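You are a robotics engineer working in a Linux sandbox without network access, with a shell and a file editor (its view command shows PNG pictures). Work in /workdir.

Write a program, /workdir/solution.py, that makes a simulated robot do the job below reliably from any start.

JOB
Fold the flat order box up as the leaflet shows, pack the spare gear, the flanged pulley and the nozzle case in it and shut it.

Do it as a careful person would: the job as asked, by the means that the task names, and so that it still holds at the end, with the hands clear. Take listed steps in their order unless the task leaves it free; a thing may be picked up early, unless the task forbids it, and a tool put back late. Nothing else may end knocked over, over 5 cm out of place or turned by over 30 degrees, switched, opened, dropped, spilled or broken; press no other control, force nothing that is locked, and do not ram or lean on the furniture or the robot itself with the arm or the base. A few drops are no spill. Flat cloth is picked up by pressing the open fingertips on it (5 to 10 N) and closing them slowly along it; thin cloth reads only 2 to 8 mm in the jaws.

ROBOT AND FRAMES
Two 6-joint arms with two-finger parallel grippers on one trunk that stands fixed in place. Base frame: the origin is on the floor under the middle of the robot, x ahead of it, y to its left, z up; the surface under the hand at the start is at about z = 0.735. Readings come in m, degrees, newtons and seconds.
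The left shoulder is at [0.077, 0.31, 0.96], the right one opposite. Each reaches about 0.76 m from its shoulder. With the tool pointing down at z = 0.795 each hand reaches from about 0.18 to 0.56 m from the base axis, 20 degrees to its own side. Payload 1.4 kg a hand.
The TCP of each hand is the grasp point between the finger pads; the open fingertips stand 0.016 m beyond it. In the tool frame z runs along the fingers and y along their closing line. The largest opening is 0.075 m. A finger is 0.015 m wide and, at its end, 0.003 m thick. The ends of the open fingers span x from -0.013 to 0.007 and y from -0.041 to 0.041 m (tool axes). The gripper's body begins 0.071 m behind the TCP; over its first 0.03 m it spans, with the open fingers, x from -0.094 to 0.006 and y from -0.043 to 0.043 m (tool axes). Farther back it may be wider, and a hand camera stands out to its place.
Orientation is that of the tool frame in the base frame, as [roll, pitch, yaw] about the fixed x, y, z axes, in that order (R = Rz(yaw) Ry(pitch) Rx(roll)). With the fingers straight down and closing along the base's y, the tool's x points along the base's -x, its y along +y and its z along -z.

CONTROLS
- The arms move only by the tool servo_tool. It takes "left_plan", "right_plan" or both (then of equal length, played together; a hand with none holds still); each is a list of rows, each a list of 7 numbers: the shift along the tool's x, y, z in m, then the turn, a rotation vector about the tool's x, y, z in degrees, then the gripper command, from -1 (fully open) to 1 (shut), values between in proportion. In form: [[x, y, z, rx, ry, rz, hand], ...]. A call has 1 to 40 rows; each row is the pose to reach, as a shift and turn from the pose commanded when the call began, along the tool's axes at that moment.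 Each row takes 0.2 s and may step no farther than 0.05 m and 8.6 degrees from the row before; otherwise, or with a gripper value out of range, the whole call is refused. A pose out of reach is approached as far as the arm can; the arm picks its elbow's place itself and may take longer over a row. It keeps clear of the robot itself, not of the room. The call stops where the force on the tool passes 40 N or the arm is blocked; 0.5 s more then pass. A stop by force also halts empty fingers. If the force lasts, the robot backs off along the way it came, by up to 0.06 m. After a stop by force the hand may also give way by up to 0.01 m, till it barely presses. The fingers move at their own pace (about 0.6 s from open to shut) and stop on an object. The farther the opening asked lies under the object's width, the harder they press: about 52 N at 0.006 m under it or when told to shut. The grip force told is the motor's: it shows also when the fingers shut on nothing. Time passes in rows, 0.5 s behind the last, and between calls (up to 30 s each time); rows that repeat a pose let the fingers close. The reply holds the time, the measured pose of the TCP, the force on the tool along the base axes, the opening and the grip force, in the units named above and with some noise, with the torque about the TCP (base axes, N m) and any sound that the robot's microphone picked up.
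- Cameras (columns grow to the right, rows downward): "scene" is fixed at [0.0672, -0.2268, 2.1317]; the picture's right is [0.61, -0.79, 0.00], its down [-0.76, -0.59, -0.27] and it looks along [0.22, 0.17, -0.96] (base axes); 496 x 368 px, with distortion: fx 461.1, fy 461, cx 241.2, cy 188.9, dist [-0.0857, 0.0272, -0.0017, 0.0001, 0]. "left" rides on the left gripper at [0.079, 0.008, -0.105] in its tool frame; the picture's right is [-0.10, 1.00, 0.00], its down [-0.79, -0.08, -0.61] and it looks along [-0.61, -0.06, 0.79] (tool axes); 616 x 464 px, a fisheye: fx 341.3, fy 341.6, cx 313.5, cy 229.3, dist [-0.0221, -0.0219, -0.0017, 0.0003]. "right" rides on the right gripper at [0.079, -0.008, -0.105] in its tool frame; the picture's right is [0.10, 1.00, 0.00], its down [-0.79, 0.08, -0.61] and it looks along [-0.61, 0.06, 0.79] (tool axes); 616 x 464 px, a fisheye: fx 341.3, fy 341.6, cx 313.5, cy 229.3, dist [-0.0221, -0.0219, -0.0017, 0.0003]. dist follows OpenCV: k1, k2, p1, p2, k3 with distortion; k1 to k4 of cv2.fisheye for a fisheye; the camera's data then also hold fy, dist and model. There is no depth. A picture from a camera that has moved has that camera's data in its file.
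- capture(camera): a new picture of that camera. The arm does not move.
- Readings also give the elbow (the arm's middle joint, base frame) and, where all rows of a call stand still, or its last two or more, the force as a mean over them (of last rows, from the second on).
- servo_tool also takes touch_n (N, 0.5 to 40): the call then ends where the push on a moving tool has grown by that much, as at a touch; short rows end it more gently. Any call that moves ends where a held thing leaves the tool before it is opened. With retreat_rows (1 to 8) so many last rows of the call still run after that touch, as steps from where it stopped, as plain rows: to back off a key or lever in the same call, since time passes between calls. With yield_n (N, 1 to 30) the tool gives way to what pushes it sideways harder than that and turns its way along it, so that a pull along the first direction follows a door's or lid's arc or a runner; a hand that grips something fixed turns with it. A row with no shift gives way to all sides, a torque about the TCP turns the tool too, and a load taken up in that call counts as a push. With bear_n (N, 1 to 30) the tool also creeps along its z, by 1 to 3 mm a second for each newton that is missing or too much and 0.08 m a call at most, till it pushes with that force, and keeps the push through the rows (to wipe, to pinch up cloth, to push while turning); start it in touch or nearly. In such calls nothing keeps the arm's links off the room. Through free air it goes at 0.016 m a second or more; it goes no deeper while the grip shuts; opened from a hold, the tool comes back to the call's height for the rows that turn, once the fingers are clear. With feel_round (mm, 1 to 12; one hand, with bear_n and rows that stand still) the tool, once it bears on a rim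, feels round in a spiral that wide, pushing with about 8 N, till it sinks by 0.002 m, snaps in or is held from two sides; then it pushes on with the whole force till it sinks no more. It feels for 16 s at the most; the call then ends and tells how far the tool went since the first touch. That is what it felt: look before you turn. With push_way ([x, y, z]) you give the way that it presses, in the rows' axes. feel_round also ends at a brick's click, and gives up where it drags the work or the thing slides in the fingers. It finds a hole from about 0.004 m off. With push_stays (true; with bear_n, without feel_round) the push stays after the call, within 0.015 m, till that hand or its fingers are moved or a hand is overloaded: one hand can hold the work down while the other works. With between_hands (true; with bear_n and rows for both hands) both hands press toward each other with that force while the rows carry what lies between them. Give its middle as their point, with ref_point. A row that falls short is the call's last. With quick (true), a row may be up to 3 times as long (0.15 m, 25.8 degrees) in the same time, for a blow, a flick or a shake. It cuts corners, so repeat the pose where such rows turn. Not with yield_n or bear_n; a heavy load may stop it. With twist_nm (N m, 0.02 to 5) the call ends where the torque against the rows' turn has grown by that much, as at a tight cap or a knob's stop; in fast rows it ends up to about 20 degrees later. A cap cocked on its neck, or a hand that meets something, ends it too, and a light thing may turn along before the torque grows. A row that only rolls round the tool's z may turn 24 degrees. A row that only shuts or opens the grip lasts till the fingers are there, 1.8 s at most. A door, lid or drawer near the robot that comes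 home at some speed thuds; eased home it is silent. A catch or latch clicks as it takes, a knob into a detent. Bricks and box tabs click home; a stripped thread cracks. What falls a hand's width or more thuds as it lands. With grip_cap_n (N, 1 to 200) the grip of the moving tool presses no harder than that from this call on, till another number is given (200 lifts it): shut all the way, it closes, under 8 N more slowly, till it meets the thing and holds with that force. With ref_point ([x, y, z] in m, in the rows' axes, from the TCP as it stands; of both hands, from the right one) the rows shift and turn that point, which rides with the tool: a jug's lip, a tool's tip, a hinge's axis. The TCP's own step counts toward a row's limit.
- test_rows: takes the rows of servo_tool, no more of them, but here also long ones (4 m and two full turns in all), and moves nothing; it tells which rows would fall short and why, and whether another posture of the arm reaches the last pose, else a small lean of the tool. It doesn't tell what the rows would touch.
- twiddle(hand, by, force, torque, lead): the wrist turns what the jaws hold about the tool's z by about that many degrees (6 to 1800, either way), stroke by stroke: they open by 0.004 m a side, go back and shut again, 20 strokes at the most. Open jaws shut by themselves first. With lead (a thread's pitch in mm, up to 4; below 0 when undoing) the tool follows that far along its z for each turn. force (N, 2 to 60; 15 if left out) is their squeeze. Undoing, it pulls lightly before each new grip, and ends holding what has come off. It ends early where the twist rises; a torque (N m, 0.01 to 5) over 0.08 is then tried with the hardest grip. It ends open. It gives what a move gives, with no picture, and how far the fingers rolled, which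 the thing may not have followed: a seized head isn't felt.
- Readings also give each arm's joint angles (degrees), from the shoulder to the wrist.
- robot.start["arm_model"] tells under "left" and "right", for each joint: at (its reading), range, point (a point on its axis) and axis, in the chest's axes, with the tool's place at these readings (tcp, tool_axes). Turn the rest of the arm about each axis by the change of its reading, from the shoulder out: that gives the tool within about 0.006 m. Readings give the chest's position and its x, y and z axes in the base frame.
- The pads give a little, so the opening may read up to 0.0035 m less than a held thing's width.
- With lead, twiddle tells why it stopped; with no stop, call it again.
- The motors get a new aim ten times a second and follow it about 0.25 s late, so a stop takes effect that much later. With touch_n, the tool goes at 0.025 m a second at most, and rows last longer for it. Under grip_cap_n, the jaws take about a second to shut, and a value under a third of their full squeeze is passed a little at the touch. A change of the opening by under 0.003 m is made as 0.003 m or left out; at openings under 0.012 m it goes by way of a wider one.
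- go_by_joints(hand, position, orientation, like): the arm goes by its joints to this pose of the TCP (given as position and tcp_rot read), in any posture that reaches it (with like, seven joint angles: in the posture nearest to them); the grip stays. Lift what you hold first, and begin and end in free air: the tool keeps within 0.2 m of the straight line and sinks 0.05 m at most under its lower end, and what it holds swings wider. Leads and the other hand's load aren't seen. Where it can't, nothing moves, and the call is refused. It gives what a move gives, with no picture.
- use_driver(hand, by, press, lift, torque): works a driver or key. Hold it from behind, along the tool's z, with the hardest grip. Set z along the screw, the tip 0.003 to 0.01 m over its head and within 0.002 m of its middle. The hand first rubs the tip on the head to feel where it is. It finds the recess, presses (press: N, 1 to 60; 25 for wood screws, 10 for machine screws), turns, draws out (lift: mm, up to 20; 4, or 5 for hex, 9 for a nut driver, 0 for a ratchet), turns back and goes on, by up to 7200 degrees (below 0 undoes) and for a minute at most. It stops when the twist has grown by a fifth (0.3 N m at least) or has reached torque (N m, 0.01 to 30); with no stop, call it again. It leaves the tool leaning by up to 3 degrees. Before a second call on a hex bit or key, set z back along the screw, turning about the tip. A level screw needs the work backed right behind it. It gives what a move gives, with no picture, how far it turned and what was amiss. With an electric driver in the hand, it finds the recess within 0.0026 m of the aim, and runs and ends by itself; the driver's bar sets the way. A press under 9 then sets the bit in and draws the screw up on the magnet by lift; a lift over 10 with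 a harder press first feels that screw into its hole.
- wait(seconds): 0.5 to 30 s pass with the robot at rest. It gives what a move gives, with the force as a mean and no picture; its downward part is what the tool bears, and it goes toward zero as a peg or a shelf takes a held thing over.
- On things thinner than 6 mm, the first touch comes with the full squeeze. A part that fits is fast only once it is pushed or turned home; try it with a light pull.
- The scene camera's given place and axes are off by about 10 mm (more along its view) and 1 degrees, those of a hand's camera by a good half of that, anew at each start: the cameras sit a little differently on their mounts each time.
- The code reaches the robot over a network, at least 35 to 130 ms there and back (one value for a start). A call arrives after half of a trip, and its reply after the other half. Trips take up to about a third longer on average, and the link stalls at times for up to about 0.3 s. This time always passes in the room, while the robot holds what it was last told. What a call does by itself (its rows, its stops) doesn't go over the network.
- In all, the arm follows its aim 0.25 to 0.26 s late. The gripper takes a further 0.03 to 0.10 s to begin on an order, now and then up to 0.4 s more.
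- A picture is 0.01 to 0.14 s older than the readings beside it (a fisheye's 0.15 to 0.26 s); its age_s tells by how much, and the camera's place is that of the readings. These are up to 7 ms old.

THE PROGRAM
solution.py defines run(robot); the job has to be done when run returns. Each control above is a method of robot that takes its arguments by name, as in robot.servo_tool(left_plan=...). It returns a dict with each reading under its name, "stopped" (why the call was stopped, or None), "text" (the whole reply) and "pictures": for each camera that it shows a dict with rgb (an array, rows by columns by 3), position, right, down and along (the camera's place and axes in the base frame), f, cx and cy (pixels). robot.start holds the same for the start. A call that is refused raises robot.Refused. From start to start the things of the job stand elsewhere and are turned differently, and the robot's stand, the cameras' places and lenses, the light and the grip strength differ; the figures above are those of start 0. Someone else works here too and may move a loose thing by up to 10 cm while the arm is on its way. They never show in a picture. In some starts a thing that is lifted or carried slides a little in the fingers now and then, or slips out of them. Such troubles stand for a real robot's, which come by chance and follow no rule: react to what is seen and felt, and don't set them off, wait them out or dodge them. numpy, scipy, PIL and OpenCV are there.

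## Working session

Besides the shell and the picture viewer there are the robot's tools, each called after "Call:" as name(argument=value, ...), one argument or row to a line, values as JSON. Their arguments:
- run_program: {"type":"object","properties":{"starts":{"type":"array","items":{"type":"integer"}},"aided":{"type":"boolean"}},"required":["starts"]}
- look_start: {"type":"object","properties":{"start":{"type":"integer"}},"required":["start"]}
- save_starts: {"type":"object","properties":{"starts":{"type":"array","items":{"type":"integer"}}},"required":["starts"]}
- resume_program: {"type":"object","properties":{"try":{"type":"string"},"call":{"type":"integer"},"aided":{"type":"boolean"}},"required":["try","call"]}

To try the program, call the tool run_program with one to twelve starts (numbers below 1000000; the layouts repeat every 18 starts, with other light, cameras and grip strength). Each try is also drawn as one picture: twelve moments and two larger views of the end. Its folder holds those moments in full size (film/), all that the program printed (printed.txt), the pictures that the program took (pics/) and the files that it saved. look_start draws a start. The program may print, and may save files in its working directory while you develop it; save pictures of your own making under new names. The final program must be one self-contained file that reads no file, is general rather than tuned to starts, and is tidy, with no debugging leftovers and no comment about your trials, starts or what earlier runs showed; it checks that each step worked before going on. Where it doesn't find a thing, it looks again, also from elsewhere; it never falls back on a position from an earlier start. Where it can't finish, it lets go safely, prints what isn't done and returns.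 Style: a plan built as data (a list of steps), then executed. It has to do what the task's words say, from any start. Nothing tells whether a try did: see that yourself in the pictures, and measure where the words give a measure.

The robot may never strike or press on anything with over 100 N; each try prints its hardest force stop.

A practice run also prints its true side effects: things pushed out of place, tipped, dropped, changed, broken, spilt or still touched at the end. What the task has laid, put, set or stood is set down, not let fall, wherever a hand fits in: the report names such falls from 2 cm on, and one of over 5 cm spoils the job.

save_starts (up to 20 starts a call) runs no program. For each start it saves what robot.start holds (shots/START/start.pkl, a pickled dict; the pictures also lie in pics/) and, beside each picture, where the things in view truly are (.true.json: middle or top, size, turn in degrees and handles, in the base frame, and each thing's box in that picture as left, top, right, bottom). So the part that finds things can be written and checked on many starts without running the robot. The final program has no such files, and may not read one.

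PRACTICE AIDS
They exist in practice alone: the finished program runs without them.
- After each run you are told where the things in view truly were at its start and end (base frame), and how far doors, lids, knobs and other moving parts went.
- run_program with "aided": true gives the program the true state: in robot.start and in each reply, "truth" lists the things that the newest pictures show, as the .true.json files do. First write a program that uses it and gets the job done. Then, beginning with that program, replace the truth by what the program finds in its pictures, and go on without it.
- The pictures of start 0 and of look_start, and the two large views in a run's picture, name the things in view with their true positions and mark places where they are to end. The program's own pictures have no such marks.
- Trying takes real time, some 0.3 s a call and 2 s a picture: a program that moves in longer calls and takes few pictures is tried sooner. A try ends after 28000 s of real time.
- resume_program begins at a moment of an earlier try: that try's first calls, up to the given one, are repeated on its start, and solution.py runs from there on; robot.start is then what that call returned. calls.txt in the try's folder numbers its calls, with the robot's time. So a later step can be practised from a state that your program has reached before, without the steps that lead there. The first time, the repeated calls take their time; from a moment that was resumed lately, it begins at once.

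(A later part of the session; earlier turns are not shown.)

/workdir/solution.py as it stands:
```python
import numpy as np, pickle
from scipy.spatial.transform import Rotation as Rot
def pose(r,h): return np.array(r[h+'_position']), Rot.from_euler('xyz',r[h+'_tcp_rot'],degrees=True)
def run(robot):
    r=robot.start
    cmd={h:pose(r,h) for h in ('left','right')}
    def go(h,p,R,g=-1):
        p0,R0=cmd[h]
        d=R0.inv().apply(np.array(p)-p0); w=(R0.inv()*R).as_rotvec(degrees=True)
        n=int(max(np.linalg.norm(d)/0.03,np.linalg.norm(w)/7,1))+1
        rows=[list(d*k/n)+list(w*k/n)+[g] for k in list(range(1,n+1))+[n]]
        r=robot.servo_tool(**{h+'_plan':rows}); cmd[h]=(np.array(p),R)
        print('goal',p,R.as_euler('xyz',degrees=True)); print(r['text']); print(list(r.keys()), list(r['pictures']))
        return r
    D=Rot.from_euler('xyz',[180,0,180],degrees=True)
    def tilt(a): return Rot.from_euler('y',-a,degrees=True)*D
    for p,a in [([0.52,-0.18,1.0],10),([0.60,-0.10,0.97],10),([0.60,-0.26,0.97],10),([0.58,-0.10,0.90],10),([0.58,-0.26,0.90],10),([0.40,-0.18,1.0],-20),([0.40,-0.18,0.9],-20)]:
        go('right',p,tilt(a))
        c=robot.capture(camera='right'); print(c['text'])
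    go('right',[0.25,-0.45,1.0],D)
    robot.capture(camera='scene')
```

Call:
run_program(
  starts=[3],
  aided=true,
)

```text
start 3: the program ran to its end; ended at 15 s after 16 calls; force stops 0; side effects: none; picture: runs/002_start3/film.png
truly, at the start (base frame, m): flat order box middle [0.489, -0.182, 0.736], turned 177.0 degrees; spare gear middle [0.403, 0.12, 0.754], turned -78.0 degrees; flat order box inside top [0.489, -0.184, 0.738], turned 177.0 degrees; flanged pulley middle [0.484, 0.138, 0.754], turned -78.0 degrees; nozzle case middle [0.565, 0.156, 0.754], turned -74.0 degrees; flat order box right side middle [0.373, -0.176, 0.736], turned to 0.0 degrees (shut 90.0, open 0.0); flat order box right front ear middle [0.379, -0.074, 0.736], turned to -0.0 degrees (shut 90.0, open 0.0); flat order box right back ear middle [0.368, -0.276, 0.736], turned to 0.0 degrees (shut 90.0, open 0.0); flat order box front wall middle [0.494, -0.082, 0.736], turned to -0.0 degrees (shut 90.0, open 0.0); flat order box wall top middle [0.496, -0.054, 0.736], turned to -0.0 degrees (shut 90.0, open 0.0); flat order box inner wall middle [0.497, -0.028, 0.736], turned to 0.0 degrees (shut 90.0, open 0.0); flat order box back wall middle [0.483, -0.283, 0.736], turned to -0.0 degrees (shut 90.0, open 0.0); flat order box right lid wing middle [0.373, -0.376, 0.736], turned to 0.0 degrees (shut 90.0, open 0.0); flat order box lid middle [0.478, -0.378, 0.736], turned to 0.0 degrees (shut 90.0, open 0.0); flat order box left side middle [0.604, -0.189, 0.736], turned to 0.0 degrees (shut 90.0, open 0.0); flat order box left front ear middle [0.61, -0.087, 0.736], turned to -0.0 degrees (shut 90.0, open 0.0)
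truly, at the end (base frame, m): flat order box middle [0.489, -0.182, 0.736], turned 177.0 degrees; spare gear middle [0.403, 0.12, 0.754], turned -78.0 degrees; flat order box inside top [0.489, -0.184, 0.738], turned 177.0 degrees; flanged pulley middle [0.484, 0.138, 0.754], turned -78.0 degrees; nozzle case middle [0.565, 0.156, 0.754], turned -74.0 degrees; flat order box right lid wing middle [0.373, -0.376, 0.736], turned to 0.0 degrees (shut 90.0, open 0.0); flat order box lid flap middle [0.473, -0.469, 0.736], turned to 0.0 degrees (shut 90.0, open 0.0); flat order box right back ear middle [0.368, -0.276, 0.736], turned to 0.0 degrees (shut 90.0, open 0.0); flat order box lid middle [0.478, -0.378, 0.736], turned to 0.0 degrees (shut 90.0, open 0.0); flat order box back wall middle [0.483, -0.283, 0.736], turned to -0.0 degrees (shut 90.0, open 0.0)
truly, parts that move: flat order box right side turns from 90 (shut) to 0 (open) degrees: 0 at the start, 0 to 0 on the way, 0 at the end; flat order box right front ear turns from 90 (shut) to 0 (open) degrees: -0 at the start, -0 to -0 on the way, -0 at the end; flat order box right back ear turns from 90 (shut) to 0 (open) degrees: 0 at the start, 0 to 0 on the way, 0 at the end; flat order box front wall turns from 90 (shut) to 0 (open) degrees: -0 at the start, -0 to -0 on the way, -0 at the end; flat order box wall top turns from 90 (shut) to 0 (open) degrees: -0 at the start, -0 to -0 on the way, -0 at the end; flat order box inner wall turns from 90 (shut) to 0 (open) degrees: 0 at the start, 0 to 0 on the way, 0 at the end; flat order box back wall turns from 90 (shut) to 0 (open) degrees: -0 at the start, -0 to -0 on the way, -0 at the end; flat order box right lid wing turns from 90 (shut) to 0 (open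) degrees: 0 at the start, 0 to 0 on the way, 0 at the end
 0.9] [180. -20. 180.]
time: 12.1
left_position: [0.3368, 0.5111, 0.9486]
left_tcp_rot: [179.2, 0.1, -179.8]
left_ft_force: [-0.6, -0.5, -0.1]
left_wrist_torque: [0.0, 0.01, -0.01]
left_gripper_width: 0.0749
left_grasp_force: 0.1
left_joint angles: [-33.1, 24.6, 0.0, 81.7, 73.2, 90.7, -32.9]
left_elbow: [0.169, 0.371, 1.2001]
right_position: [0.3582, -0.2725, 0.8884]
right_tcp_rot: [179.9, -9.6, -179.9]
right_ft_force: [0.0, -0.5, 0.4]
right_wrist_torque: [0.02, 0.02, 0.0]
right_gripper_width: 0.0749
right_grasp_force: 0.0
right_joint angles: [4.2, 27.6, 0.0, 93.7, 68.3, 89.2, 4.1]
right_elbow: [0.2021, -0.2891, 1.1941]
right joints allow a turn about the tool's z of: [120.0, -120.0]
chest position: [-0.0, -0.0002, 0.9601]
chest axes: [[1.0, 0.0, 0.0], [0.0, 1.0, 0.0], [0.0, 0.0, 1.0]]
['stopped', 'text', 'time', 'left_position', 'left_tcp_rot', 'left_ft_force', 'left_wrist_torque', 'left_gripper_width', 'left_grasp_force', 'left_joint angles', 'left_elbow', 'right_position', 'right_tcp_rot', 'right_ft_force', 'right_wrist_torque', 'right_gripper_width', 'right_grasp_force', 'right_joint angles', 'right_elbow', "right joints allow a turn about the tool's z of", 'chest position', 'chest axes', 'truth', 'pictures'] []
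taken
goal [0.25, -0.45, 1.0] [180.   0. 180.]
time: 15.1
left_position: [0.3368, 0.5111, 0.9486]
left_tcp_rot: [179.2, 0.1, -179.8]
left_ft_force: [0.3, -0.1, -0.4]
left_wrist_torque: [-0.03, -0.02, 0.01]
left_gripper_width: 0.0749
left_grasp_force: 0.1
left_joint angles: [-33.1, 24.6, 0.0, 81.7, 73.2, 90.7, -32.9]
left_elbow: [0.169, 0.371, 1.2001]
right_position: [0.191, -0.5416, 0.9549]
right_tcp_rot: [179.8, 9.3, 179.7]
right_ft_force: [-1.2, 0.2, -0.3]
right_wrist_torque: [-0.04, 0.01, -0.03]
right_gripper_width: 0.0749
right_grasp_force: 0.1
right_joint angles: [-58.7, 1.4, 0.0, 107.8, 66.1, 82.0, -58.0]
right_elbow: [0.0739, -0.3231, 1.224]
right joints allow a turn about the tool's z of: [190.0, -60.0]
chest position: [-0.0, -0.0002, 0.9601]
chest axes: [[1.0, 0.0, 0.0], [0.0, 1.0, 0.0], [0.0, 0.0, 1.0]]
['stopped', 'text', 'time', 'left_position', 'left_tcp_rot', 'left_ft_force', 'left_wrist_torque', 'left_gripper_width', 'left_grasp_force', 'left_joint angles', 'left_elbow', 'right_position', 'right_tcp_rot', 'right_ft_force', 'right_wrist_torque', 'right_gripper_width', 'right_grasp_force', 'right_joint angles', 'right_elbow', "right joints allow a turn about the tool's z of", 'chest position', 'chest axes', 'truth', 'pictures'] []
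```

```bash
cd /workdir; ls -R runs/002_start3; cat runs/002_start3/calls.txt; grep -v -e '^left' -e chest -e "^\['" runs/002_start3/printed.txt
```

```text
runs/002_start3:
calls.txt
film
film.png
pics
printed.txt
solution.py

runs/002_start3/film:
00_0s.png
01_0s.png
02_7s.png
03_7s.png
04_7s.png
05_12s.png
06_12s.png
07_15s.png
08_15s.png
09_15s.png
10_15s.png
11_15s.png

runs/002_start3/pics:
000_left.json
000_left.png
000_right.json
000_right.png
000_scene.json
000_scene.png
002_right.json
002_right.png
004_right.json
004_right.png
006_right.json
006_right.png
009_right.json
009_right.png
011_right.json
011_right.png
013_right.json
013_right.png
016_right.json
016_right.png
018_scene.json
018_scene.png
1 1.9 s servo_tool
2 2.0 s capture
3 2.7 s servo_tool
4 2.8 s capture
5 4.7 s servo_tool
6 4.8 s capture
7 6.7 s servo_tool
8 6.8 s capture
9 8.7 s servo_tool
10 8.8 s capture
11 10.5 s servo_tool
12 10.6 s capture
13 12.1 s servo_tool
14 12.2 s capture
15 15.1 s servo_tool
16 15.2 s capture
goal [0.52, -0.18, 1.0] [180.  10. 180.]
time: 1.9
right_position: [0.4725, -0.1654, 0.9946]
right_tcp_rot: [179.1, 9.6, 179.6]
right_ft_force: [-5.5, -0.8, -3.0]
right_wrist_torque: [0.04, -0.13, 0.0]
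right_gripper_width: 0.0749
right_grasp_force: 0.0
right_joint angles: [17.1, 42.3, 0.0, 42.1, 86.1, 92.0, 17.3]
right_elbow: [0.249, -0.242, 1.1548]
right hand out of reach, approached as far as the arm can: row 7 (row 7: joint 4 at its end (1 is at the shoulder); short by 0.026 m and 1.0 degrees)
right joints allow a turn about the tool's z of: [100.0, -140.0]
taken
goal [0.6, -0.1, 0.97] [180.  10. 180.]
time: 2.7
right_position: [0.4787, -0.162, 0.9915]
right_tcp_rot: [178.8, 10.2, 179.8]
right_ft_force: [-1.3, -0.8, -0.3]
right_wrist_torque: [0.06, -0.1, -0.03]
right_gripper_width: 0.0749
right_grasp_force: 0.1
right_joint angles: [17.3, 43.7, 0.0, 40.4, 85.8, 92.0, 17.2]
right_elbow: [0.2529, -0.2401, 1.1508]
right hand out of reach, approached as far as the arm can: row 1 (row 1: joint 4 at its end (1 is at the shoulder); short by 0.02 m and 0.0 degrees)
right joints allow a turn about the tool's z of: [100.0, -140.0]
taken
goal [0.6, -0.26, 0.97] [180.  10. 180.]
time: 4.7
right_position: [0.4732, -0.324, 0.9827]
right_tcp_rot: [179.9, 7.3, 179.8]
right_ft_force: [2.7, 0.6, -0.3]
right_wrist_torque: [-0.02, 0.03, -0.03]
right_gripper_width: 0.0749
right_grasp_force: 0.2
right_joint angles: [-3.2, 37.7, 0.0, 52.8, 82.1, 89.5, -3.0]
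right_elbow: [0.2407, -0.3102, 1.1688]
right joints allow a turn about the tool's z of: [120.0, -120.0]
taken
goal [0.58, -0.1, 0.9] [180.  10. 180.]
time: 6.7
right_position: [0.4521, -0.1625, 0.9247]
right_tcp_rot: [179.1, 8.9, -179.8]
right_ft_force: [-0.2, 0.8, 1.3]
right_wrist_torque: [0.01, 0.06, 0.02]
right_gripper_width: 0.0749
right_grasp_force: 0.1
right_joint angles: [18.2, 34.2, 0.0, 71.7, 65.4, 91.9, 17.8]
right_elbow: [0.2202, -0.2471, 1.1778]
right joints allow a turn about the tool's z of: [100.0, -140.0]
taken
goal [0.58, -0.26, 0.9] [180.  10. 180.]
time: 8.7
right_position: [0.4502, -0.3222, 0.9132]
right_tcp_rot: [179.9, 7.3, 179.8]
right_ft_force: [2.9, 0.2, -0.1]
right_wrist_torque: [-0.05, 0.02, -0.04]
right_gripper_width: 0.0749
right_grasp_force: 0.0
right_joint angles: [-3.1, 30.4, 0.0, 80.4, 61.9, 89.6, -3.0]
right_elbow: [0.2131, -0.308, 1.1879]
right joints allow a turn about the tool's z of: [120.0, -120.0]
taken
goal [0.4, -0.18, 1.0] [180. -20. 180.]
time: 10.5
right_position: [0.3425, -0.2744, 0.9812]
right_tcp_rot: [180.0, -10.1, -179.9]
right_ft_force: [5.0, 0.6, 0.2]
right_wrist_torque: [0.02, -0.05, 0.04]
right_gripper_width: 0.0749
right_grasp_force: 0.1
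right_joint angles: [4.1, 21.5, 0.0, 81.2, 87.4, 89.3, 4.0]
right_elbow: [0.1768, -0.292, 1.206]
right hand out of reach, approached as far as the arm can: row 6 (row 6: joint 4 at its end (1 is at the shoulder); short by 0.027 m and 4.0 degrees)
right joints allow a turn about the tool's z of: [120.0, -130.0]
taken
goal [0.4, -0.18, 0.9] [180. -20. 180.]
time: 12.1
right_position: [0.3582, -0.2725, 0.8884]
right_tcp_rot: [179.9, -9.6, -179.9]
right_ft_force: [0.0, -0.5, 0.4]
right_wrist_torque: [0.02, 0.02, 0.0]
right_gripper_width: 0.0749
right_grasp_force: 0.0
right_joint angles: [4.2, 27.6, 0.0, 93.7, 68.3, 89.2, 4.1]
right_elbow: [0.2021, -0.2891, 1.1941]
right joints allow a turn about the tool's z of: [120.0, -120.0]
taken
goal [0.25, -0.45, 1.0] [180.   0. 180.]
time: 15.1
right_position: [0.191, -0.5416, 0.9549]
right_tcp_rot: [179.8, 9.3, 179.7]
right_ft_force: [-1.2, 0.2, -0.3]
right_wrist_torque: [-0.04, 0.01, -0.03]
right_gripper_width: 0.0749
right_grasp_force: 0.1
right_joint angles: [-58.7, 1.4, 0.0, 107.8, 66.1, 82.0, -58.0]
right_elbow: [0.0739, -0.3231, 1.224]
right joints allow a turn about the tool's z of: [190.0, -60.0]
```

```bash
cd /workdir; python3 -c "
import cv2,numpy as np
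ims=[cv2.imread(f'runs/002_start3/pics/{n}_right.png')[::-1,::-1] for n in ['002','006','009','011','013','016']]
cv2.imwrite('m0.png',np.vstack([np.hstack(ims[:3]),np.hstack(ims[3:])]))
"
```

```text
(no output)
```

View /workdir/m0.png

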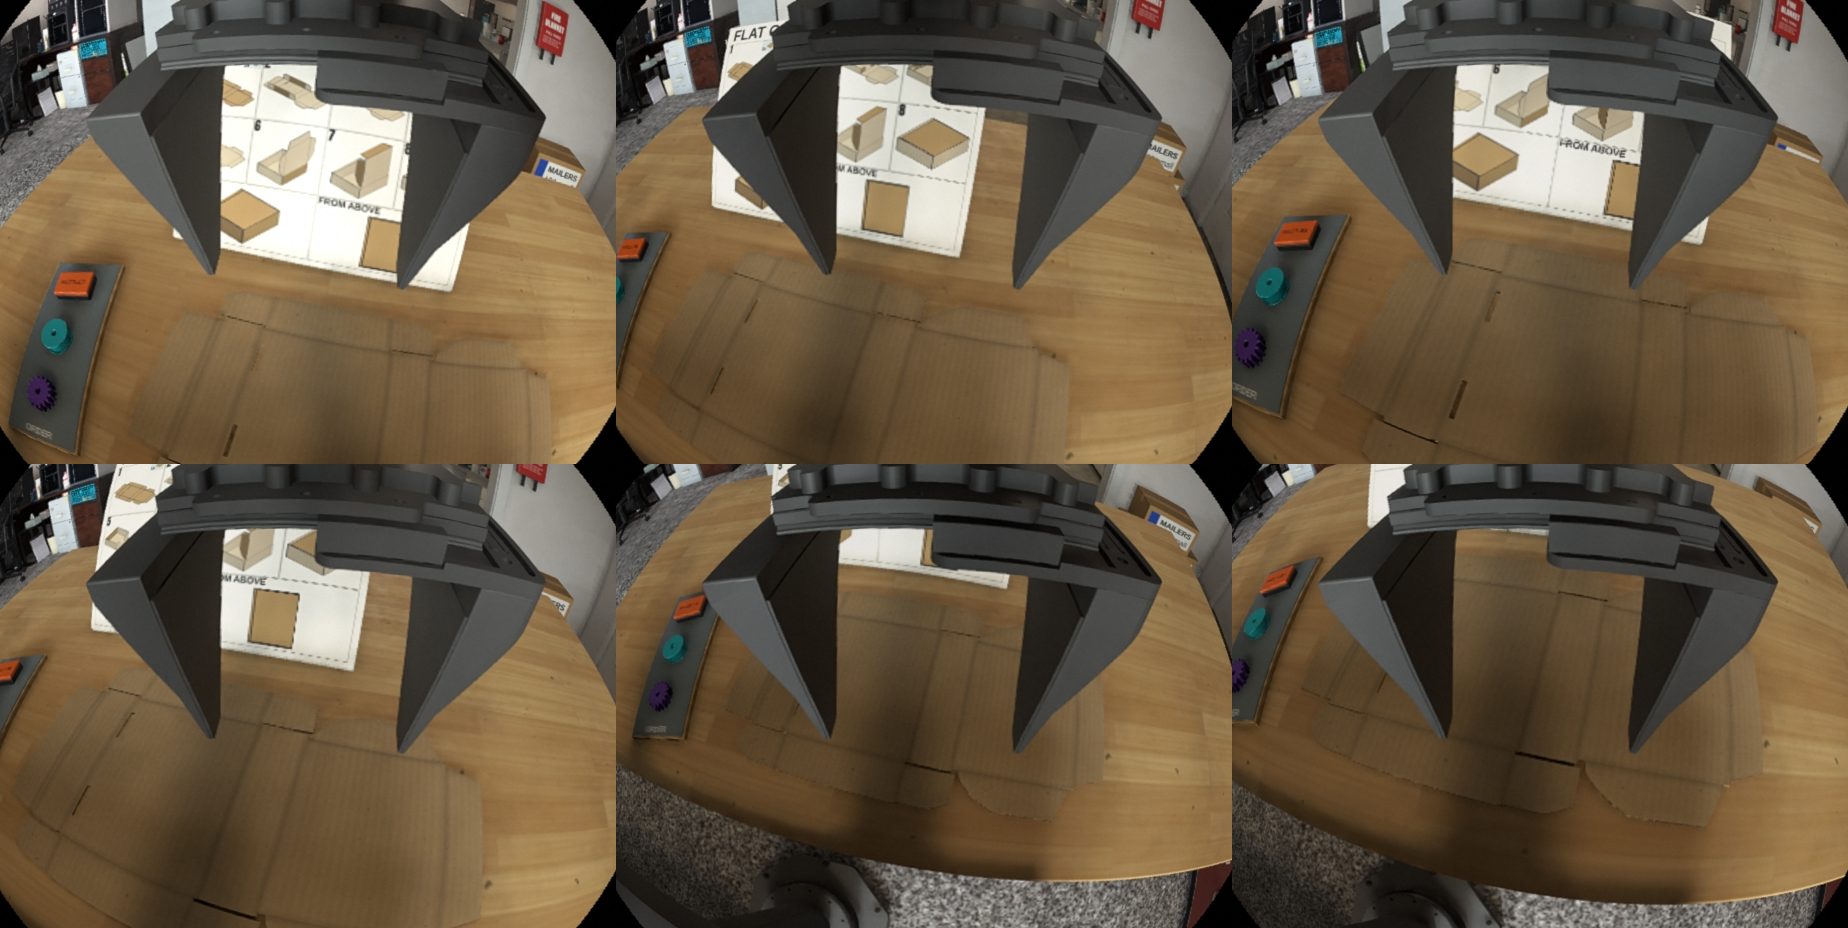

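```bash
cd /workdir; mkdir -p dev; cat > dev/kin.py <<'EOF'
import numpy as np, pickle
from scipy.spatial.transform import Rotation as Rot
IDX=[0,1,3,4,5,6]
def rod(a,t):
    K=np.array([[0,-a[2],a[1]],[a[2],0,-a[0]],[-a[1],a[0],0]])
    return np.eye(3)+np.sin(t)*K+(1-np.cos(t))*K@K
class Arm:
    def __init__(s,start,h):
        m=start['arm_model'][h]; c=np.array(start['chest position']); A=np.array(start['chest axes']).T
        s.at=np.array(m['at'])[IDX]; s.rng=np.array(m['range'])[IDX]
        s.pt=np.array(m['point'])[IDX]@A.T+c; s.ax=np.array(m['axis'])[IDX]@A.T
        s.ax/=np.linalg.norm(s.ax,axis=1)[:,None]
        s.tcp=A@np.array(m['tcp'])+c; s.R=Rot.from_matrix(A@np.array(m['tool_axes']).T).as_matrix()
    def fk(s,q,full=False):
        R=np.eye(3); t=np.zeros(3); P=[];Ax=[]
        for i in range(6):
            P.append(R@s.pt[i]+t); Ax.append(R@s.ax[i])
            Q=rod(s.ax[i],np.radians(q[i]-s.at[i]))
            t=t+R@(s.pt[i]-Q@s.pt[i]); R=R@Q
        p=R@s.tcp+t
        return (p,R@s.R,np.array(P),np.array(Ax)) if full else (p,R@s.R)
    def ik(s,p,R,q0=None,clip=True):
        q=np.array(s.at if q0 is None else q0,float)
        for it in range(60):
            pp,RR,P,Ax=s.fk(q,True)
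            e=np.r_[p-pp,0.2*Rot.from_matrix(R@RR.T).as_rotvec()]
            if np.linalg.norm(e)<1e-5: break
            J=np.vstack([np.cross(Ax,pp-P).T,0.2*Ax.T])
            d=np.degrees(np.linalg.solve(J.T@J+1e-5*np.eye(6),J.T@e))
            q+=d*min(1,20/np.abs(d).max())
            if clip: q=np.clip(q,s.rng[:,0],s.rng[:,1])
        return q,np.linalg.norm(e)
    def margin(s,q): return np.min(np.r_[q-s.rng[:,0],s.rng[:,1]-q])
EOF
python3 -c "
import sys; sys.path.insert(0,'dev')
from kin import *
np.set_printoptions(precision=4,suppress=True)
st=pickle.load(open('shots/3/start.pkl','rb'))
a=Arm(st,'right')
p,R=a.fk([4.2, 27.6, 93.7, 68.3, 89.2, 4.1]); print(p,Rot.from_matrix(R).as_euler('xyz',degrees=True))
p,R=a.fk([-58.7, 1.4, 107.8, 66.1, 82.0, -58.0]); print(p,Rot.from_matrix(R).as_euler('xyz',degrees=True))
print(a.fk([0,0,90,0,90,0],True))
print(a.fk([0,0,90,90,90,0],True))
a=Arm(st,'left')
print(a.fk([0,0,90,90,90,0],True))
D=Rot.from_euler('xyz',[180,0,180],degrees=True)
a=Arm(st,'right')
# reach in the arm's plane
for z in [0.75,0.80,0.85,0.9,0.95,1.0,1.05,1.1]:
  out=[]
  for t in [-45,-30,-15,0,15,30,45,60,75,90]:
    R=(Rot.from_euler('y',-t,degrees=True)*D).as_matrix()
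    ok=[x for x in np.arange(0.15,0.85,0.02) if a.ik(np.array([x,-0.3,z]),R,[0,30,90,50,90,0])[1]<1e-3]
    out.append('%d:%.2f-%.2f'%(t,ok[0]-0.06,ok[-1]-0.06) if ok else '%d:none'%t)
  print(z,*out)
"
```

```text
[ 0.3582 -0.2728  0.8884] [ 179.8967   -9.6286 -179.9666]
[ 0.1906 -0.5417  0.9551] [179.774    9.267  179.6024]
(array([ 0.5653, -0.3002,  1.2401]), array([[ 0.0001,  0.0002,  1.    ],
       [ 0.    ,  1.    , -0.0002],
       [-1.    ,  0.    ,  0.0001]]), array([[ 0.0599, -0.3002,  0.9192],
       [ 0.0799, -0.3001,  0.9601],
       [ 0.0799, -0.3002,  1.2241],
       [ 0.325 , -0.3003,  1.2841],
       [ 0.3989, -0.3003,  1.3236],
       [ 0.4343, -0.3003,  1.2841]]), array([[ 0.    ,  0.    ,  1.    ],
       [ 0.0001,  1.    ,  0.    ],
       [ 0.0001,  1.    , -0.    ],
       [ 0.0001,  1.    ,  0.    ],
       [ 0.0001,  0.0001, -1.    ],
       [ 1.    , -0.0002,  0.0001]]))
(array([ 0.2809, -0.3002,  1.0438]), array([[-1.    ,  0.0001,  0.0001],
       [ 0.0001,  1.    , -0.    ],
       [-0.0001, -0.    , -1.    ]]), array([[ 0.0599, -0.3002,  0.9192],
       [ 0.0799, -0.3001,  0.9601],
       [ 0.0799, -0.3002,  1.2241],
       [ 0.325 , -0.3003,  1.2841],
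       [ 0.3645, -0.3003,  1.2102],
       [ 0.3249, -0.3003,  1.1748]]), array([[ 0.    ,  0.    ,  1.    ],
       [ 0.0001,  1.    ,  0.    ],
       [ 0.0001,  1.    , -0.    ],
       [ 0.0001,  1.    ,  0.    ],
       [-1.    ,  0.0002, -0.0001],
       [ 0.0001, -0.    , -1.    ]]))
(array([0.281 , 0.2998, 1.0438]), array([[-1.    ,  0.0002, -0.0001],
       [ 0.0002,  1.    ,  0.0001],
       [ 0.0001,  0.0001, -1.    ]]), array([[0.0601, 0.2998, 0.9192],
       [0.0801, 0.2997, 0.9601],
       [0.08  , 0.2998, 1.224 ],
       [0.3251, 0.2997, 1.284 ],
       [0.3645, 0.2997, 1.2101],
       [0.3251, 0.2998, 1.1747]]), array([[ 0.    ,  0.    , -1.    ],
       [ 0.0001,  1.    ,  0.    ],
       [ 0.0001,  1.    , -0.    ],
       [ 0.0001,  1.    ,  0.    ],
       [ 1.    , -0.0001, -0.0001],
       [ 0.0001, -0.0001,  1.    ]]))
0.75 -45:0.09-0.27 -30:0.09-0.35 -15:0.09-0.43 0:0.09-0.49 15:0.13-0.55 30:0.19-0.61 45:0.25-0.67 60:0.33-0.71 75:0.47-0.73 90:0.59-0.73
0.8 -45:0.09-0.25 -30:0.09-0.33 -15:0.09-0.41 0:0.09-0.47 15:0.09-0.55 30:0.15-0.61 45:0.25-0.67 60:0.31-0.71 75:0.43-0.75 90:0.57-0.75
0.85 -45:0.09-0.23 -30:0.09-0.31 -15:0.09-0.39 0:0.09-0.47 15:0.09-0.53 30:0.09-0.59 45:0.15-0.65 60:0.29-0.71 75:0.35-0.75 90:0.53-0.77
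0.9 -45:0.09-0.17 -30:0.09-0.25 -15:0.09-0.35 0:0.09-0.45 15:0.09-0.51 30:0.09-0.59 45:0.11-0.65 60:0.19-0.71 75:0.33-0.75 90:0.47-0.77
0.95 -45:none -30:0.09-0.17 -15:0.09-0.29 0:0.09-0.41 15:0.09-0.49 30:0.09-0.57 45:0.09-0.63 60:0.17-0.69 75:0.23-0.73 90:0.35-0.77
1.0 -45:none -30:none -15:none 0:0.09-0.35 15:0.09-0.45 30:0.09-0.53 45:0.09-0.61 60:0.11-0.67 75:0.19-0.73 90:0.25-0.77
1.05 -45:none -30:none -15:none 0:none 15:0.13-0.41 30:0.09-0.49 45:0.09-0.57 60:0.09-0.65 75:0.15-0.71 90:0.23-0.75
1.1 -45:none -30:none -15:none 0:none 15:none 30:0.13-0.45 45:0.09-0.53 60:0.09-0.61 75:0.09-0.69 90:0.19-0.73
```

```bash
cd /workdir; cat > dev/mk.sh <<'EOF'
#!/bin/bash
# usage: dev/mk.sh file...   concatenates into solution.py
cat "$@" > /workdir/solution.py
EOF
chmod +x dev/mk.sh
cat > dev/p1.py <<'EOF'
def pose(r,h): return np.array(r[h+'_position']), Rot.from_euler('xyz',r[h+'_tcp_rot'],degrees=True)
def run(robot):
    st={'r':robot.start}
    def go(h,p,R,g=-1):
        p0,R0=pose(st['r'],h)
        d=R0.inv().apply(np.array(p)-p0); w=(R0.inv()*R).as_rotvec(degrees=True)
        n=int(max(np.linalg.norm(d)/0.03,np.linalg.norm(w)/7,1))+1
        rows=[list(d*k/n)+list(w*k/n)+[g] for k in list(range(1,n+1))+[n]]
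        r=robot.servo_tool(**{h+'_plan':rows}); st['r']=r
        print('goal',p,R.as_euler('xyz',degrees=True).round(1),r[h+'_position'],r[h+'_tcp_rot'],[l for l in r['text'].split('\n') if 'reach' in l])
        return r
    D=Rot.from_euler('xyz',[180,0,180],degrees=True)
    def tilt(a,az=0): return Rot.from_euler('z',az,degrees=True)*Rot.from_euler('y',-a,degrees=True)*D
    for p,a,az in [([0.55,-0.18,1.02],45,0),([0.66,-0.08,0.98],50,0),([0.66,-0.20,0.98],50,0),([0.66,-0.32,0.98],50,0),([0.68,-0.30,0.91],45,0),([0.68,-0.20,0.91],45,0),([0.67,-0.10,0.91],45,0),([0.65,-0.10,0.85],35,0),([0.65,-0.20,0.85],35,0),([0.65,-0.30,0.85],35,0)]:
        go('right',p,tilt(a,az))
        c=robot.capture(camera='right')
    go('right',[0.25,-0.45,1.0],D)
    robot.capture(camera='scene')
EOF
dev/mk.sh dev/kin.py dev/p1.py
```

```text
(no output)
```

Call:
run_program(
  starts=[3],
)

```text
start 3: the program ran to its end; ended at 21 s after 22 calls; force stops 0; side effects: none; picture: runs/003_start3/film.png
truly, at the start (base frame, m): flat order box middle [0.489, -0.182, 0.736], turned 177.0 degrees; spare gear middle [0.403, 0.12, 0.754], turned -78.0 degrees; flat order box inside top [0.489, -0.184, 0.738], turned 177.0 degrees; flanged pulley middle [0.484, 0.138, 0.754], turned -78.0 degrees; nozzle case middle [0.565, 0.156, 0.754], turned -74.0 degrees; flat order box right side middle [0.373, -0.176, 0.736], turned to 0.0 degrees (shut 90.0, open 0.0); flat order box right front ear middle [0.379, -0.074, 0.736], turned to -0.0 degrees (shut 90.0, open 0.0); flat order box right back ear middle [0.368, -0.276, 0.736], turned to 0.0 degrees (shut 90.0, open 0.0); flat order box front wall middle [0.494, -0.082, 0.736], turned to -0.0 degrees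 (shut 90.0, open 0.0); flat order box wall top middle [0.496, -0.054, 0.736], turned to -0.0 degrees (shut 90.0, open 0.0); flat order box inner wall middle [0.497, -0.028, 0.736], turned to 0.0 degrees (shut 90.0, open 0.0); flat order box back wall middle [0.483, -0.283, 0.736], turned to -0.0 degrees (shut 90.0, open 0.0); flat order box right lid wing middle [0.373, -0.376, 0.736], turned to 0.0 degrees (shut 90.0, open 0.0); flat order box lid middle [0.478, -0.378, 0.736], turned to 0.0 degrees (shut 90.0, open 0.0); flat order box left side middle [0.604, -0.189, 0.736], turned to 0.0 degrees (shut 90.0, open 0.0); flat order box left front ear middle [0.61, -0.087, 0.736], turned to -0.0 degrees (shut 90.0, open 0.0)
truly, at the end (base frame, m): flat order box middle [0.489, -0.182, 0.736], turned 177.0 degrees; spare gear middle [0.403, 0.12, 0.754], turned -78.0 degrees; flat order box inside top [0.489, -0.184, 0.738], turned 177.0 degrees; flanged pulley middle [0.484, 0.138, 0.754], turned -78.0 degrees; nozzle case middle [0.565, 0.156, 0.754], turned -74.0 degrees; flat order box right lid wing middle [0.373, -0.376, 0.736], turned to 0.0 degrees (shut 90.0, open 0.0); flat order box right back ear middle [0.368, -0.276, 0.736], turned to 0.0 degrees (shut 90.0, open 0.0); flat order box lid flap middle [0.473, -0.469, 0.736], turned to 0.0 degrees (shut 90.0, open 0.0); flat order box lid middle [0.478, -0.378, 0.736], turned to 0.0 degrees (shut 90.0, open 0.0); flat order box back wall middle [0.483, -0.283, 0.736], turned to -0.0 degrees (shut 90.0, open 0.0); flat order box right side middle [0.373, -0.176, 0.736], turned to 0.0 degrees (shut 90.0, open 0.0); flat order box left lid wing middle [0.583, -0.387, 0.736], turned to 0.0 degrees (shut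 90.0, open 0.0)
truly, parts that move: flat order box right side turns from 90 (shut) to 0 (open) degrees: 0 at the start, 0 to 0 on the way, 0 at the end; flat order box right front ear turns from 90 (shut) to 0 (open) degrees: -0 at the start, -0 to -0 on the way, -0 at the end; flat order box right back ear turns from 90 (shut) to 0 (open) degrees: 0 at the start, 0 to 0 on the way, 0 at the end; flat order box front wall turns from 90 (shut) to 0 (open) degrees: -0 at the start, -0 to -0 on the way, -0 at the end; flat order box wall top turns from 90 (shut) to 0 (open) degrees: -0 at the start, -0 to -0 on the way, -0 at the end; flat order box inner wall turns from 90 (shut) to 0 (open) degrees: 0 at the start, 0 to 0 on the way, 0 at the end; flat order box back wall turns from 90 (shut) to 0 (open) degrees: -0 at the start, -0 to -0 on the way, -0 at the end; flat order box right lid wing turns from 90 (shut) to 0 (open) degrees: 0 at the start, 0 to 0 on the way, 0 at the end
goal [0.55, -0.18, 1.02] [180.  45. 180.] [0.5474, -0.179, 1.0228] [179.4, 45.1, 179.7] []
goal [0.66, -0.08, 0.98] [180.  50. 180.] [0.6605, -0.0844, 0.9769] [-179.4, 49.7, -179.4] ['right hand out of reach, approached as far as the arm can: row 6 (row 6: the arm is stretched; short by 0.004 m and 0.0 degrees)']
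goal [0.66, -0.2, 0.98] [180.  50. 180.] [0.6584, -0.1993, 0.973] [-179.6, 49.0, 179.8] []
goal [0.66, -0.32, 0.98] [180.  50. 180.] [0.6602, -0.3206, 0.9777] [179.5, 50.2, 179.5] []
goal [0.68, -0.3, 0.91] [180.  45. 180.] [0.6819, -0.2998, 0.9252] [179.7, 46.7, -179.6] []
goal [0.68, -0.2, 0.91] [180.  45. 180.] [0.6808, -0.1984, 0.91] [179.9, 45.1, -179.8] []
goal [0.67, -0.1, 0.91] [180.  45. 180.] [0.6734, -0.0981, 0.9144] [179.7, 45.9, 179.8] []
goal [0.65, -0.1, 0.85] [180.  35. 180.] [0.6383, -0.1042, 0.8336] [-178.6, 32.3, -179.4] []
goal [0.65, -0.2, 0.85] [180.  35. 180.] [0.6501, -0.1995, 0.8396] [179.9, 33.7, 179.4] []
goal [0.65, -0.3, 0.85] [180.  35. 180.] [0.6555, -0.2989, 0.8578] [179.3, 36.3, 179.6] []
goal [0.25, -0.45, 1.0] [180.   0. 180.] [0.2513, -0.4532, 0.9987] [179.9, 1.5, -179.9] []
```

```bash
cd /workdir; python3 -c "
import cv2,numpy as np,glob
f=sorted(glob.glob('runs/003_start3/pics/*_right.png'))[1:]
ims=[cv2.imread(n)[::-1,::-1] for n in f]
cv2.imwrite('m0.png',np.vstack([np.hstack(ims[:3]),np.hstack(ims[3:6]),np.hstack(ims[6:9])]))
"
```

```text
(no output)
```

View /workdir/m0.png

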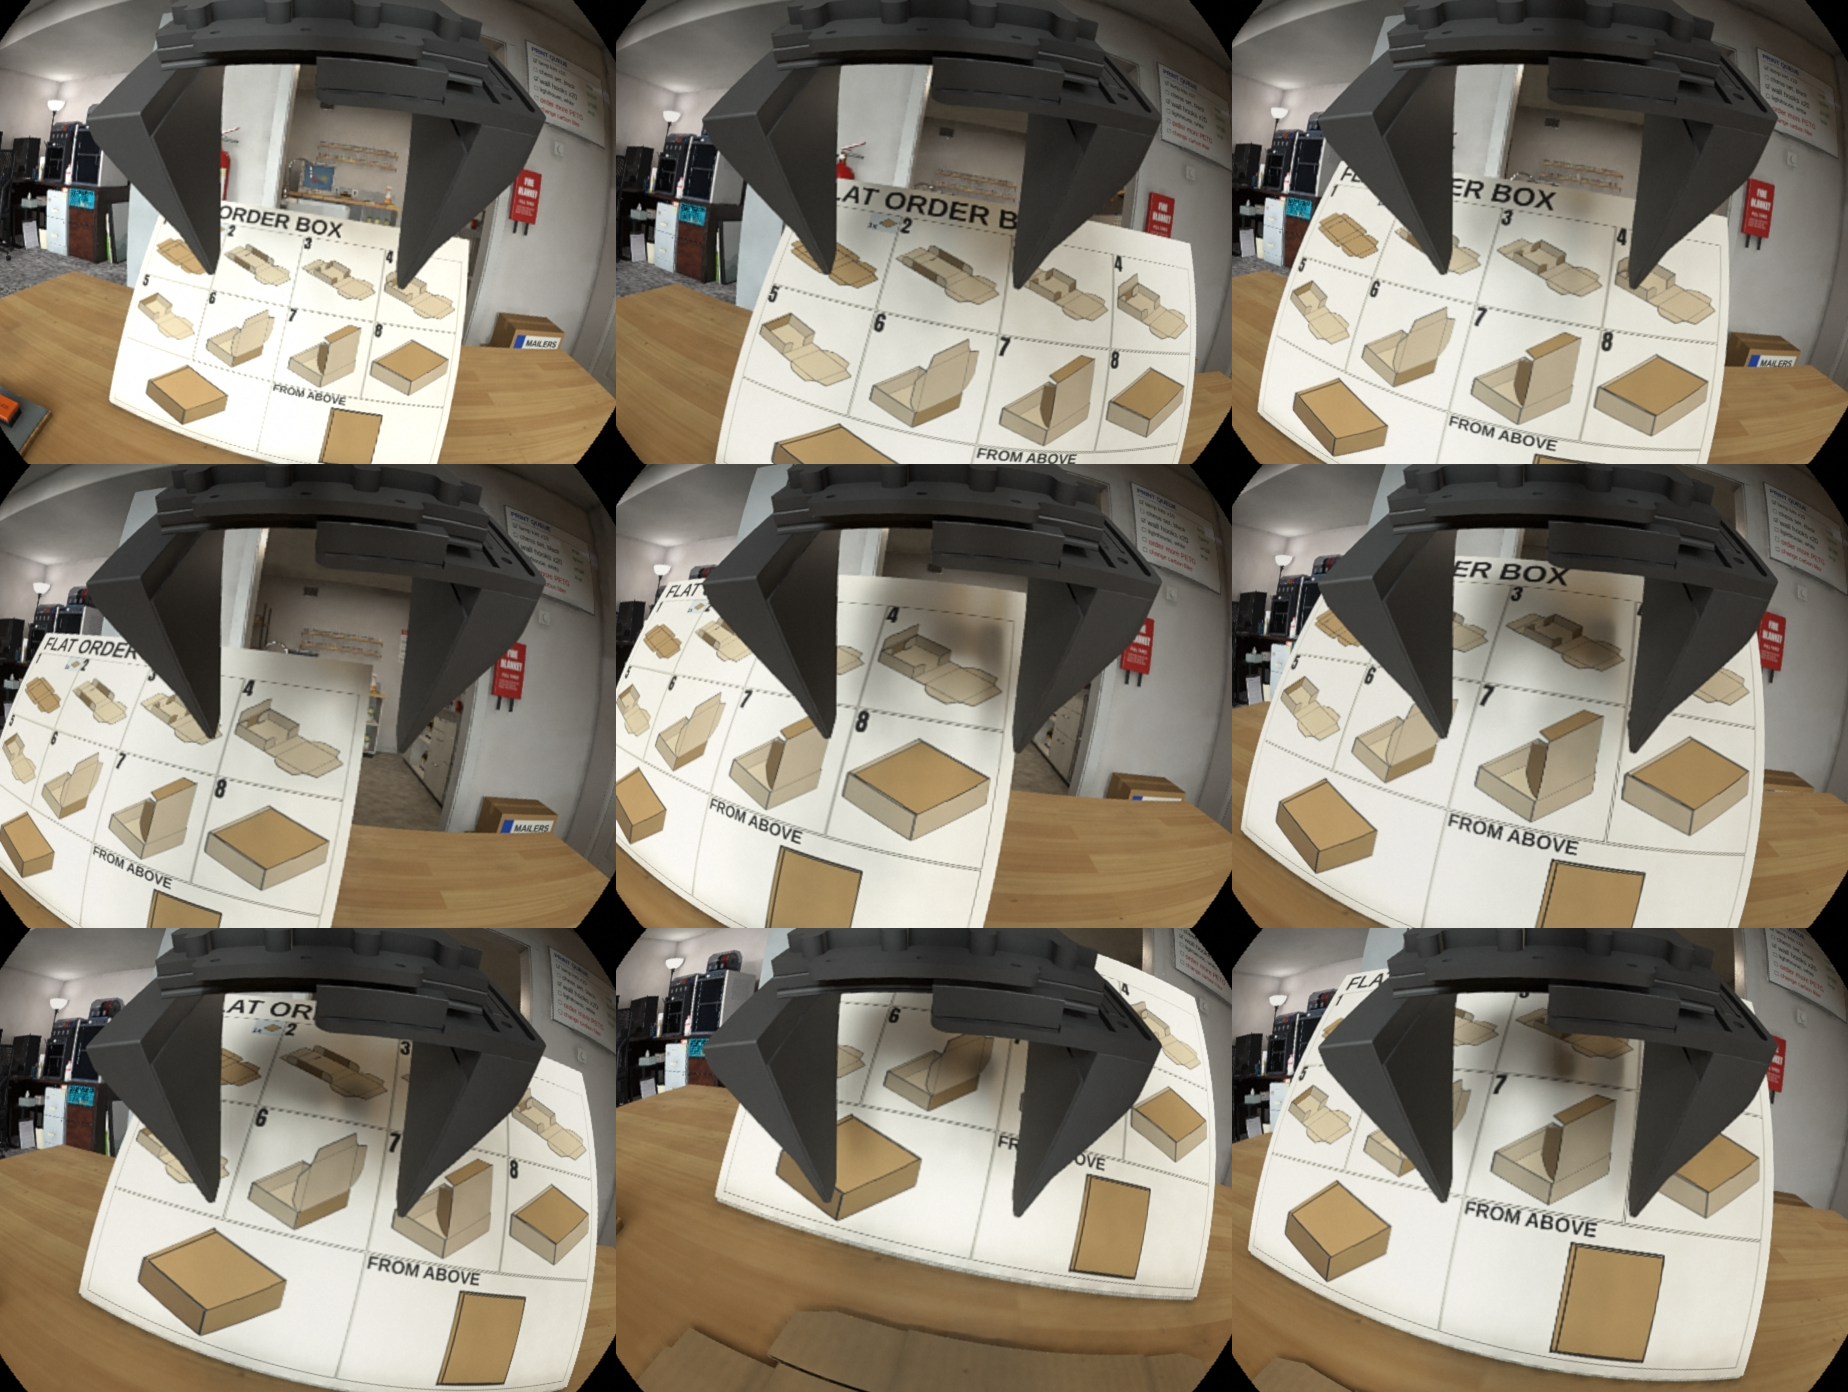

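```bash
cd /workdir; python3 -c "
import cv2,numpy as np,glob
f=sorted(glob.glob('runs/003_start3/pics/*_right.png'))[1:]
ims=[cv2.imread(n)[::-1,::-1] for n in f]
def c(i,x,y,w=160,h=130): return cv2.resize(ims[i][y:y+h,x:x+w],(480,390),interpolation=cv2.INTER_CUBIC)
cv2.imwrite('m0.png',np.vstack([np.hstack([c(1,250,205),c(2,245,205),c(4,245,130),c(1,120,285)]),np.hstack([c(6,230,190),c(5,230,230),c(4,220,255),c(6,130,290)])]))
"
cat > dev/cam.py <<'EOF'
import numpy as np, cv2, json
def load(path):
    c=json.load(open(path.replace('.png','.json'))); c={k:(np.array(v) if isinstance(v,list) else v) for k,v in c.items()}
    c['rgb']=cv2.imread(path)[:,:,::-1].copy(); return c
def project(c,P):
    Q=(np.asarray(P)-c['position'])@np.array([c['right'],c['down'],c['along']]).T
    k=c['dist']
    if c['model']=='fisheye':
        r=np.hypot(Q[...,0],Q[...,1])+1e-12; t=np.arctan2(r,Q[...,2]); t2=t*t
        s=t*(1+t2*(k[0]+t2*(k[1]+t2*(k[2]+t2*k[3]))))/r
        x,y=Q[...,0]*s,Q[...,1]*s
    else:
        a,b=Q[...,0]/Q[...,2],Q[...,1]/Q[...,2]; r2=a*a+b*b
        g=1+r2*(k[0]+r2*(k[1]+r2*k[4]))
        x=a*g+2*k[2]*a*b+k[3]*(r2+2*a*a); y=b*g+k[2]*(r2+2*b*b)+2*k[3]*a*b
    return np.stack([c['f']*x+c['cx'],c['fy']*y+c['cy']],-1)
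def ortho(c,o,yaw,xr,yr,z,res):
    xs=np.arange(xr[0],xr[1],res); ys=np.arange(yr[0],yr[1],res)
    Y,X=np.meshgrid(ys,xs); a=np.radians(yaw)
    P=np.stack([o[0]+X*np.cos(a)-Y*np.sin(a),o[1]+X*np.sin(a)+Y*np.cos(a),X*0+z],-1)
    uv=project(c,P).astype(np.float32)
    return cv2.remap(c['rgb'],uv[...,0],uv[...,1],cv2.INTER_CUBIC)
EOF
python3 -c "
import sys; sys.path.insert(0,'dev')
from cam import *
ims=[ortho(load(f'runs/002_start3/pics/{n}_right.png'),[0.489,-0.183],177,(-0.17,0.17),(-0.22,0.34),0.738,0.0006)[:,:,::-1] for n in ['002','006','011','013']]
cv2.imwrite('m1.png',np.vstack([np.hstack(ims[:2]),np.hstack(ims[2:])]))
"

```

```text
(no output)
```

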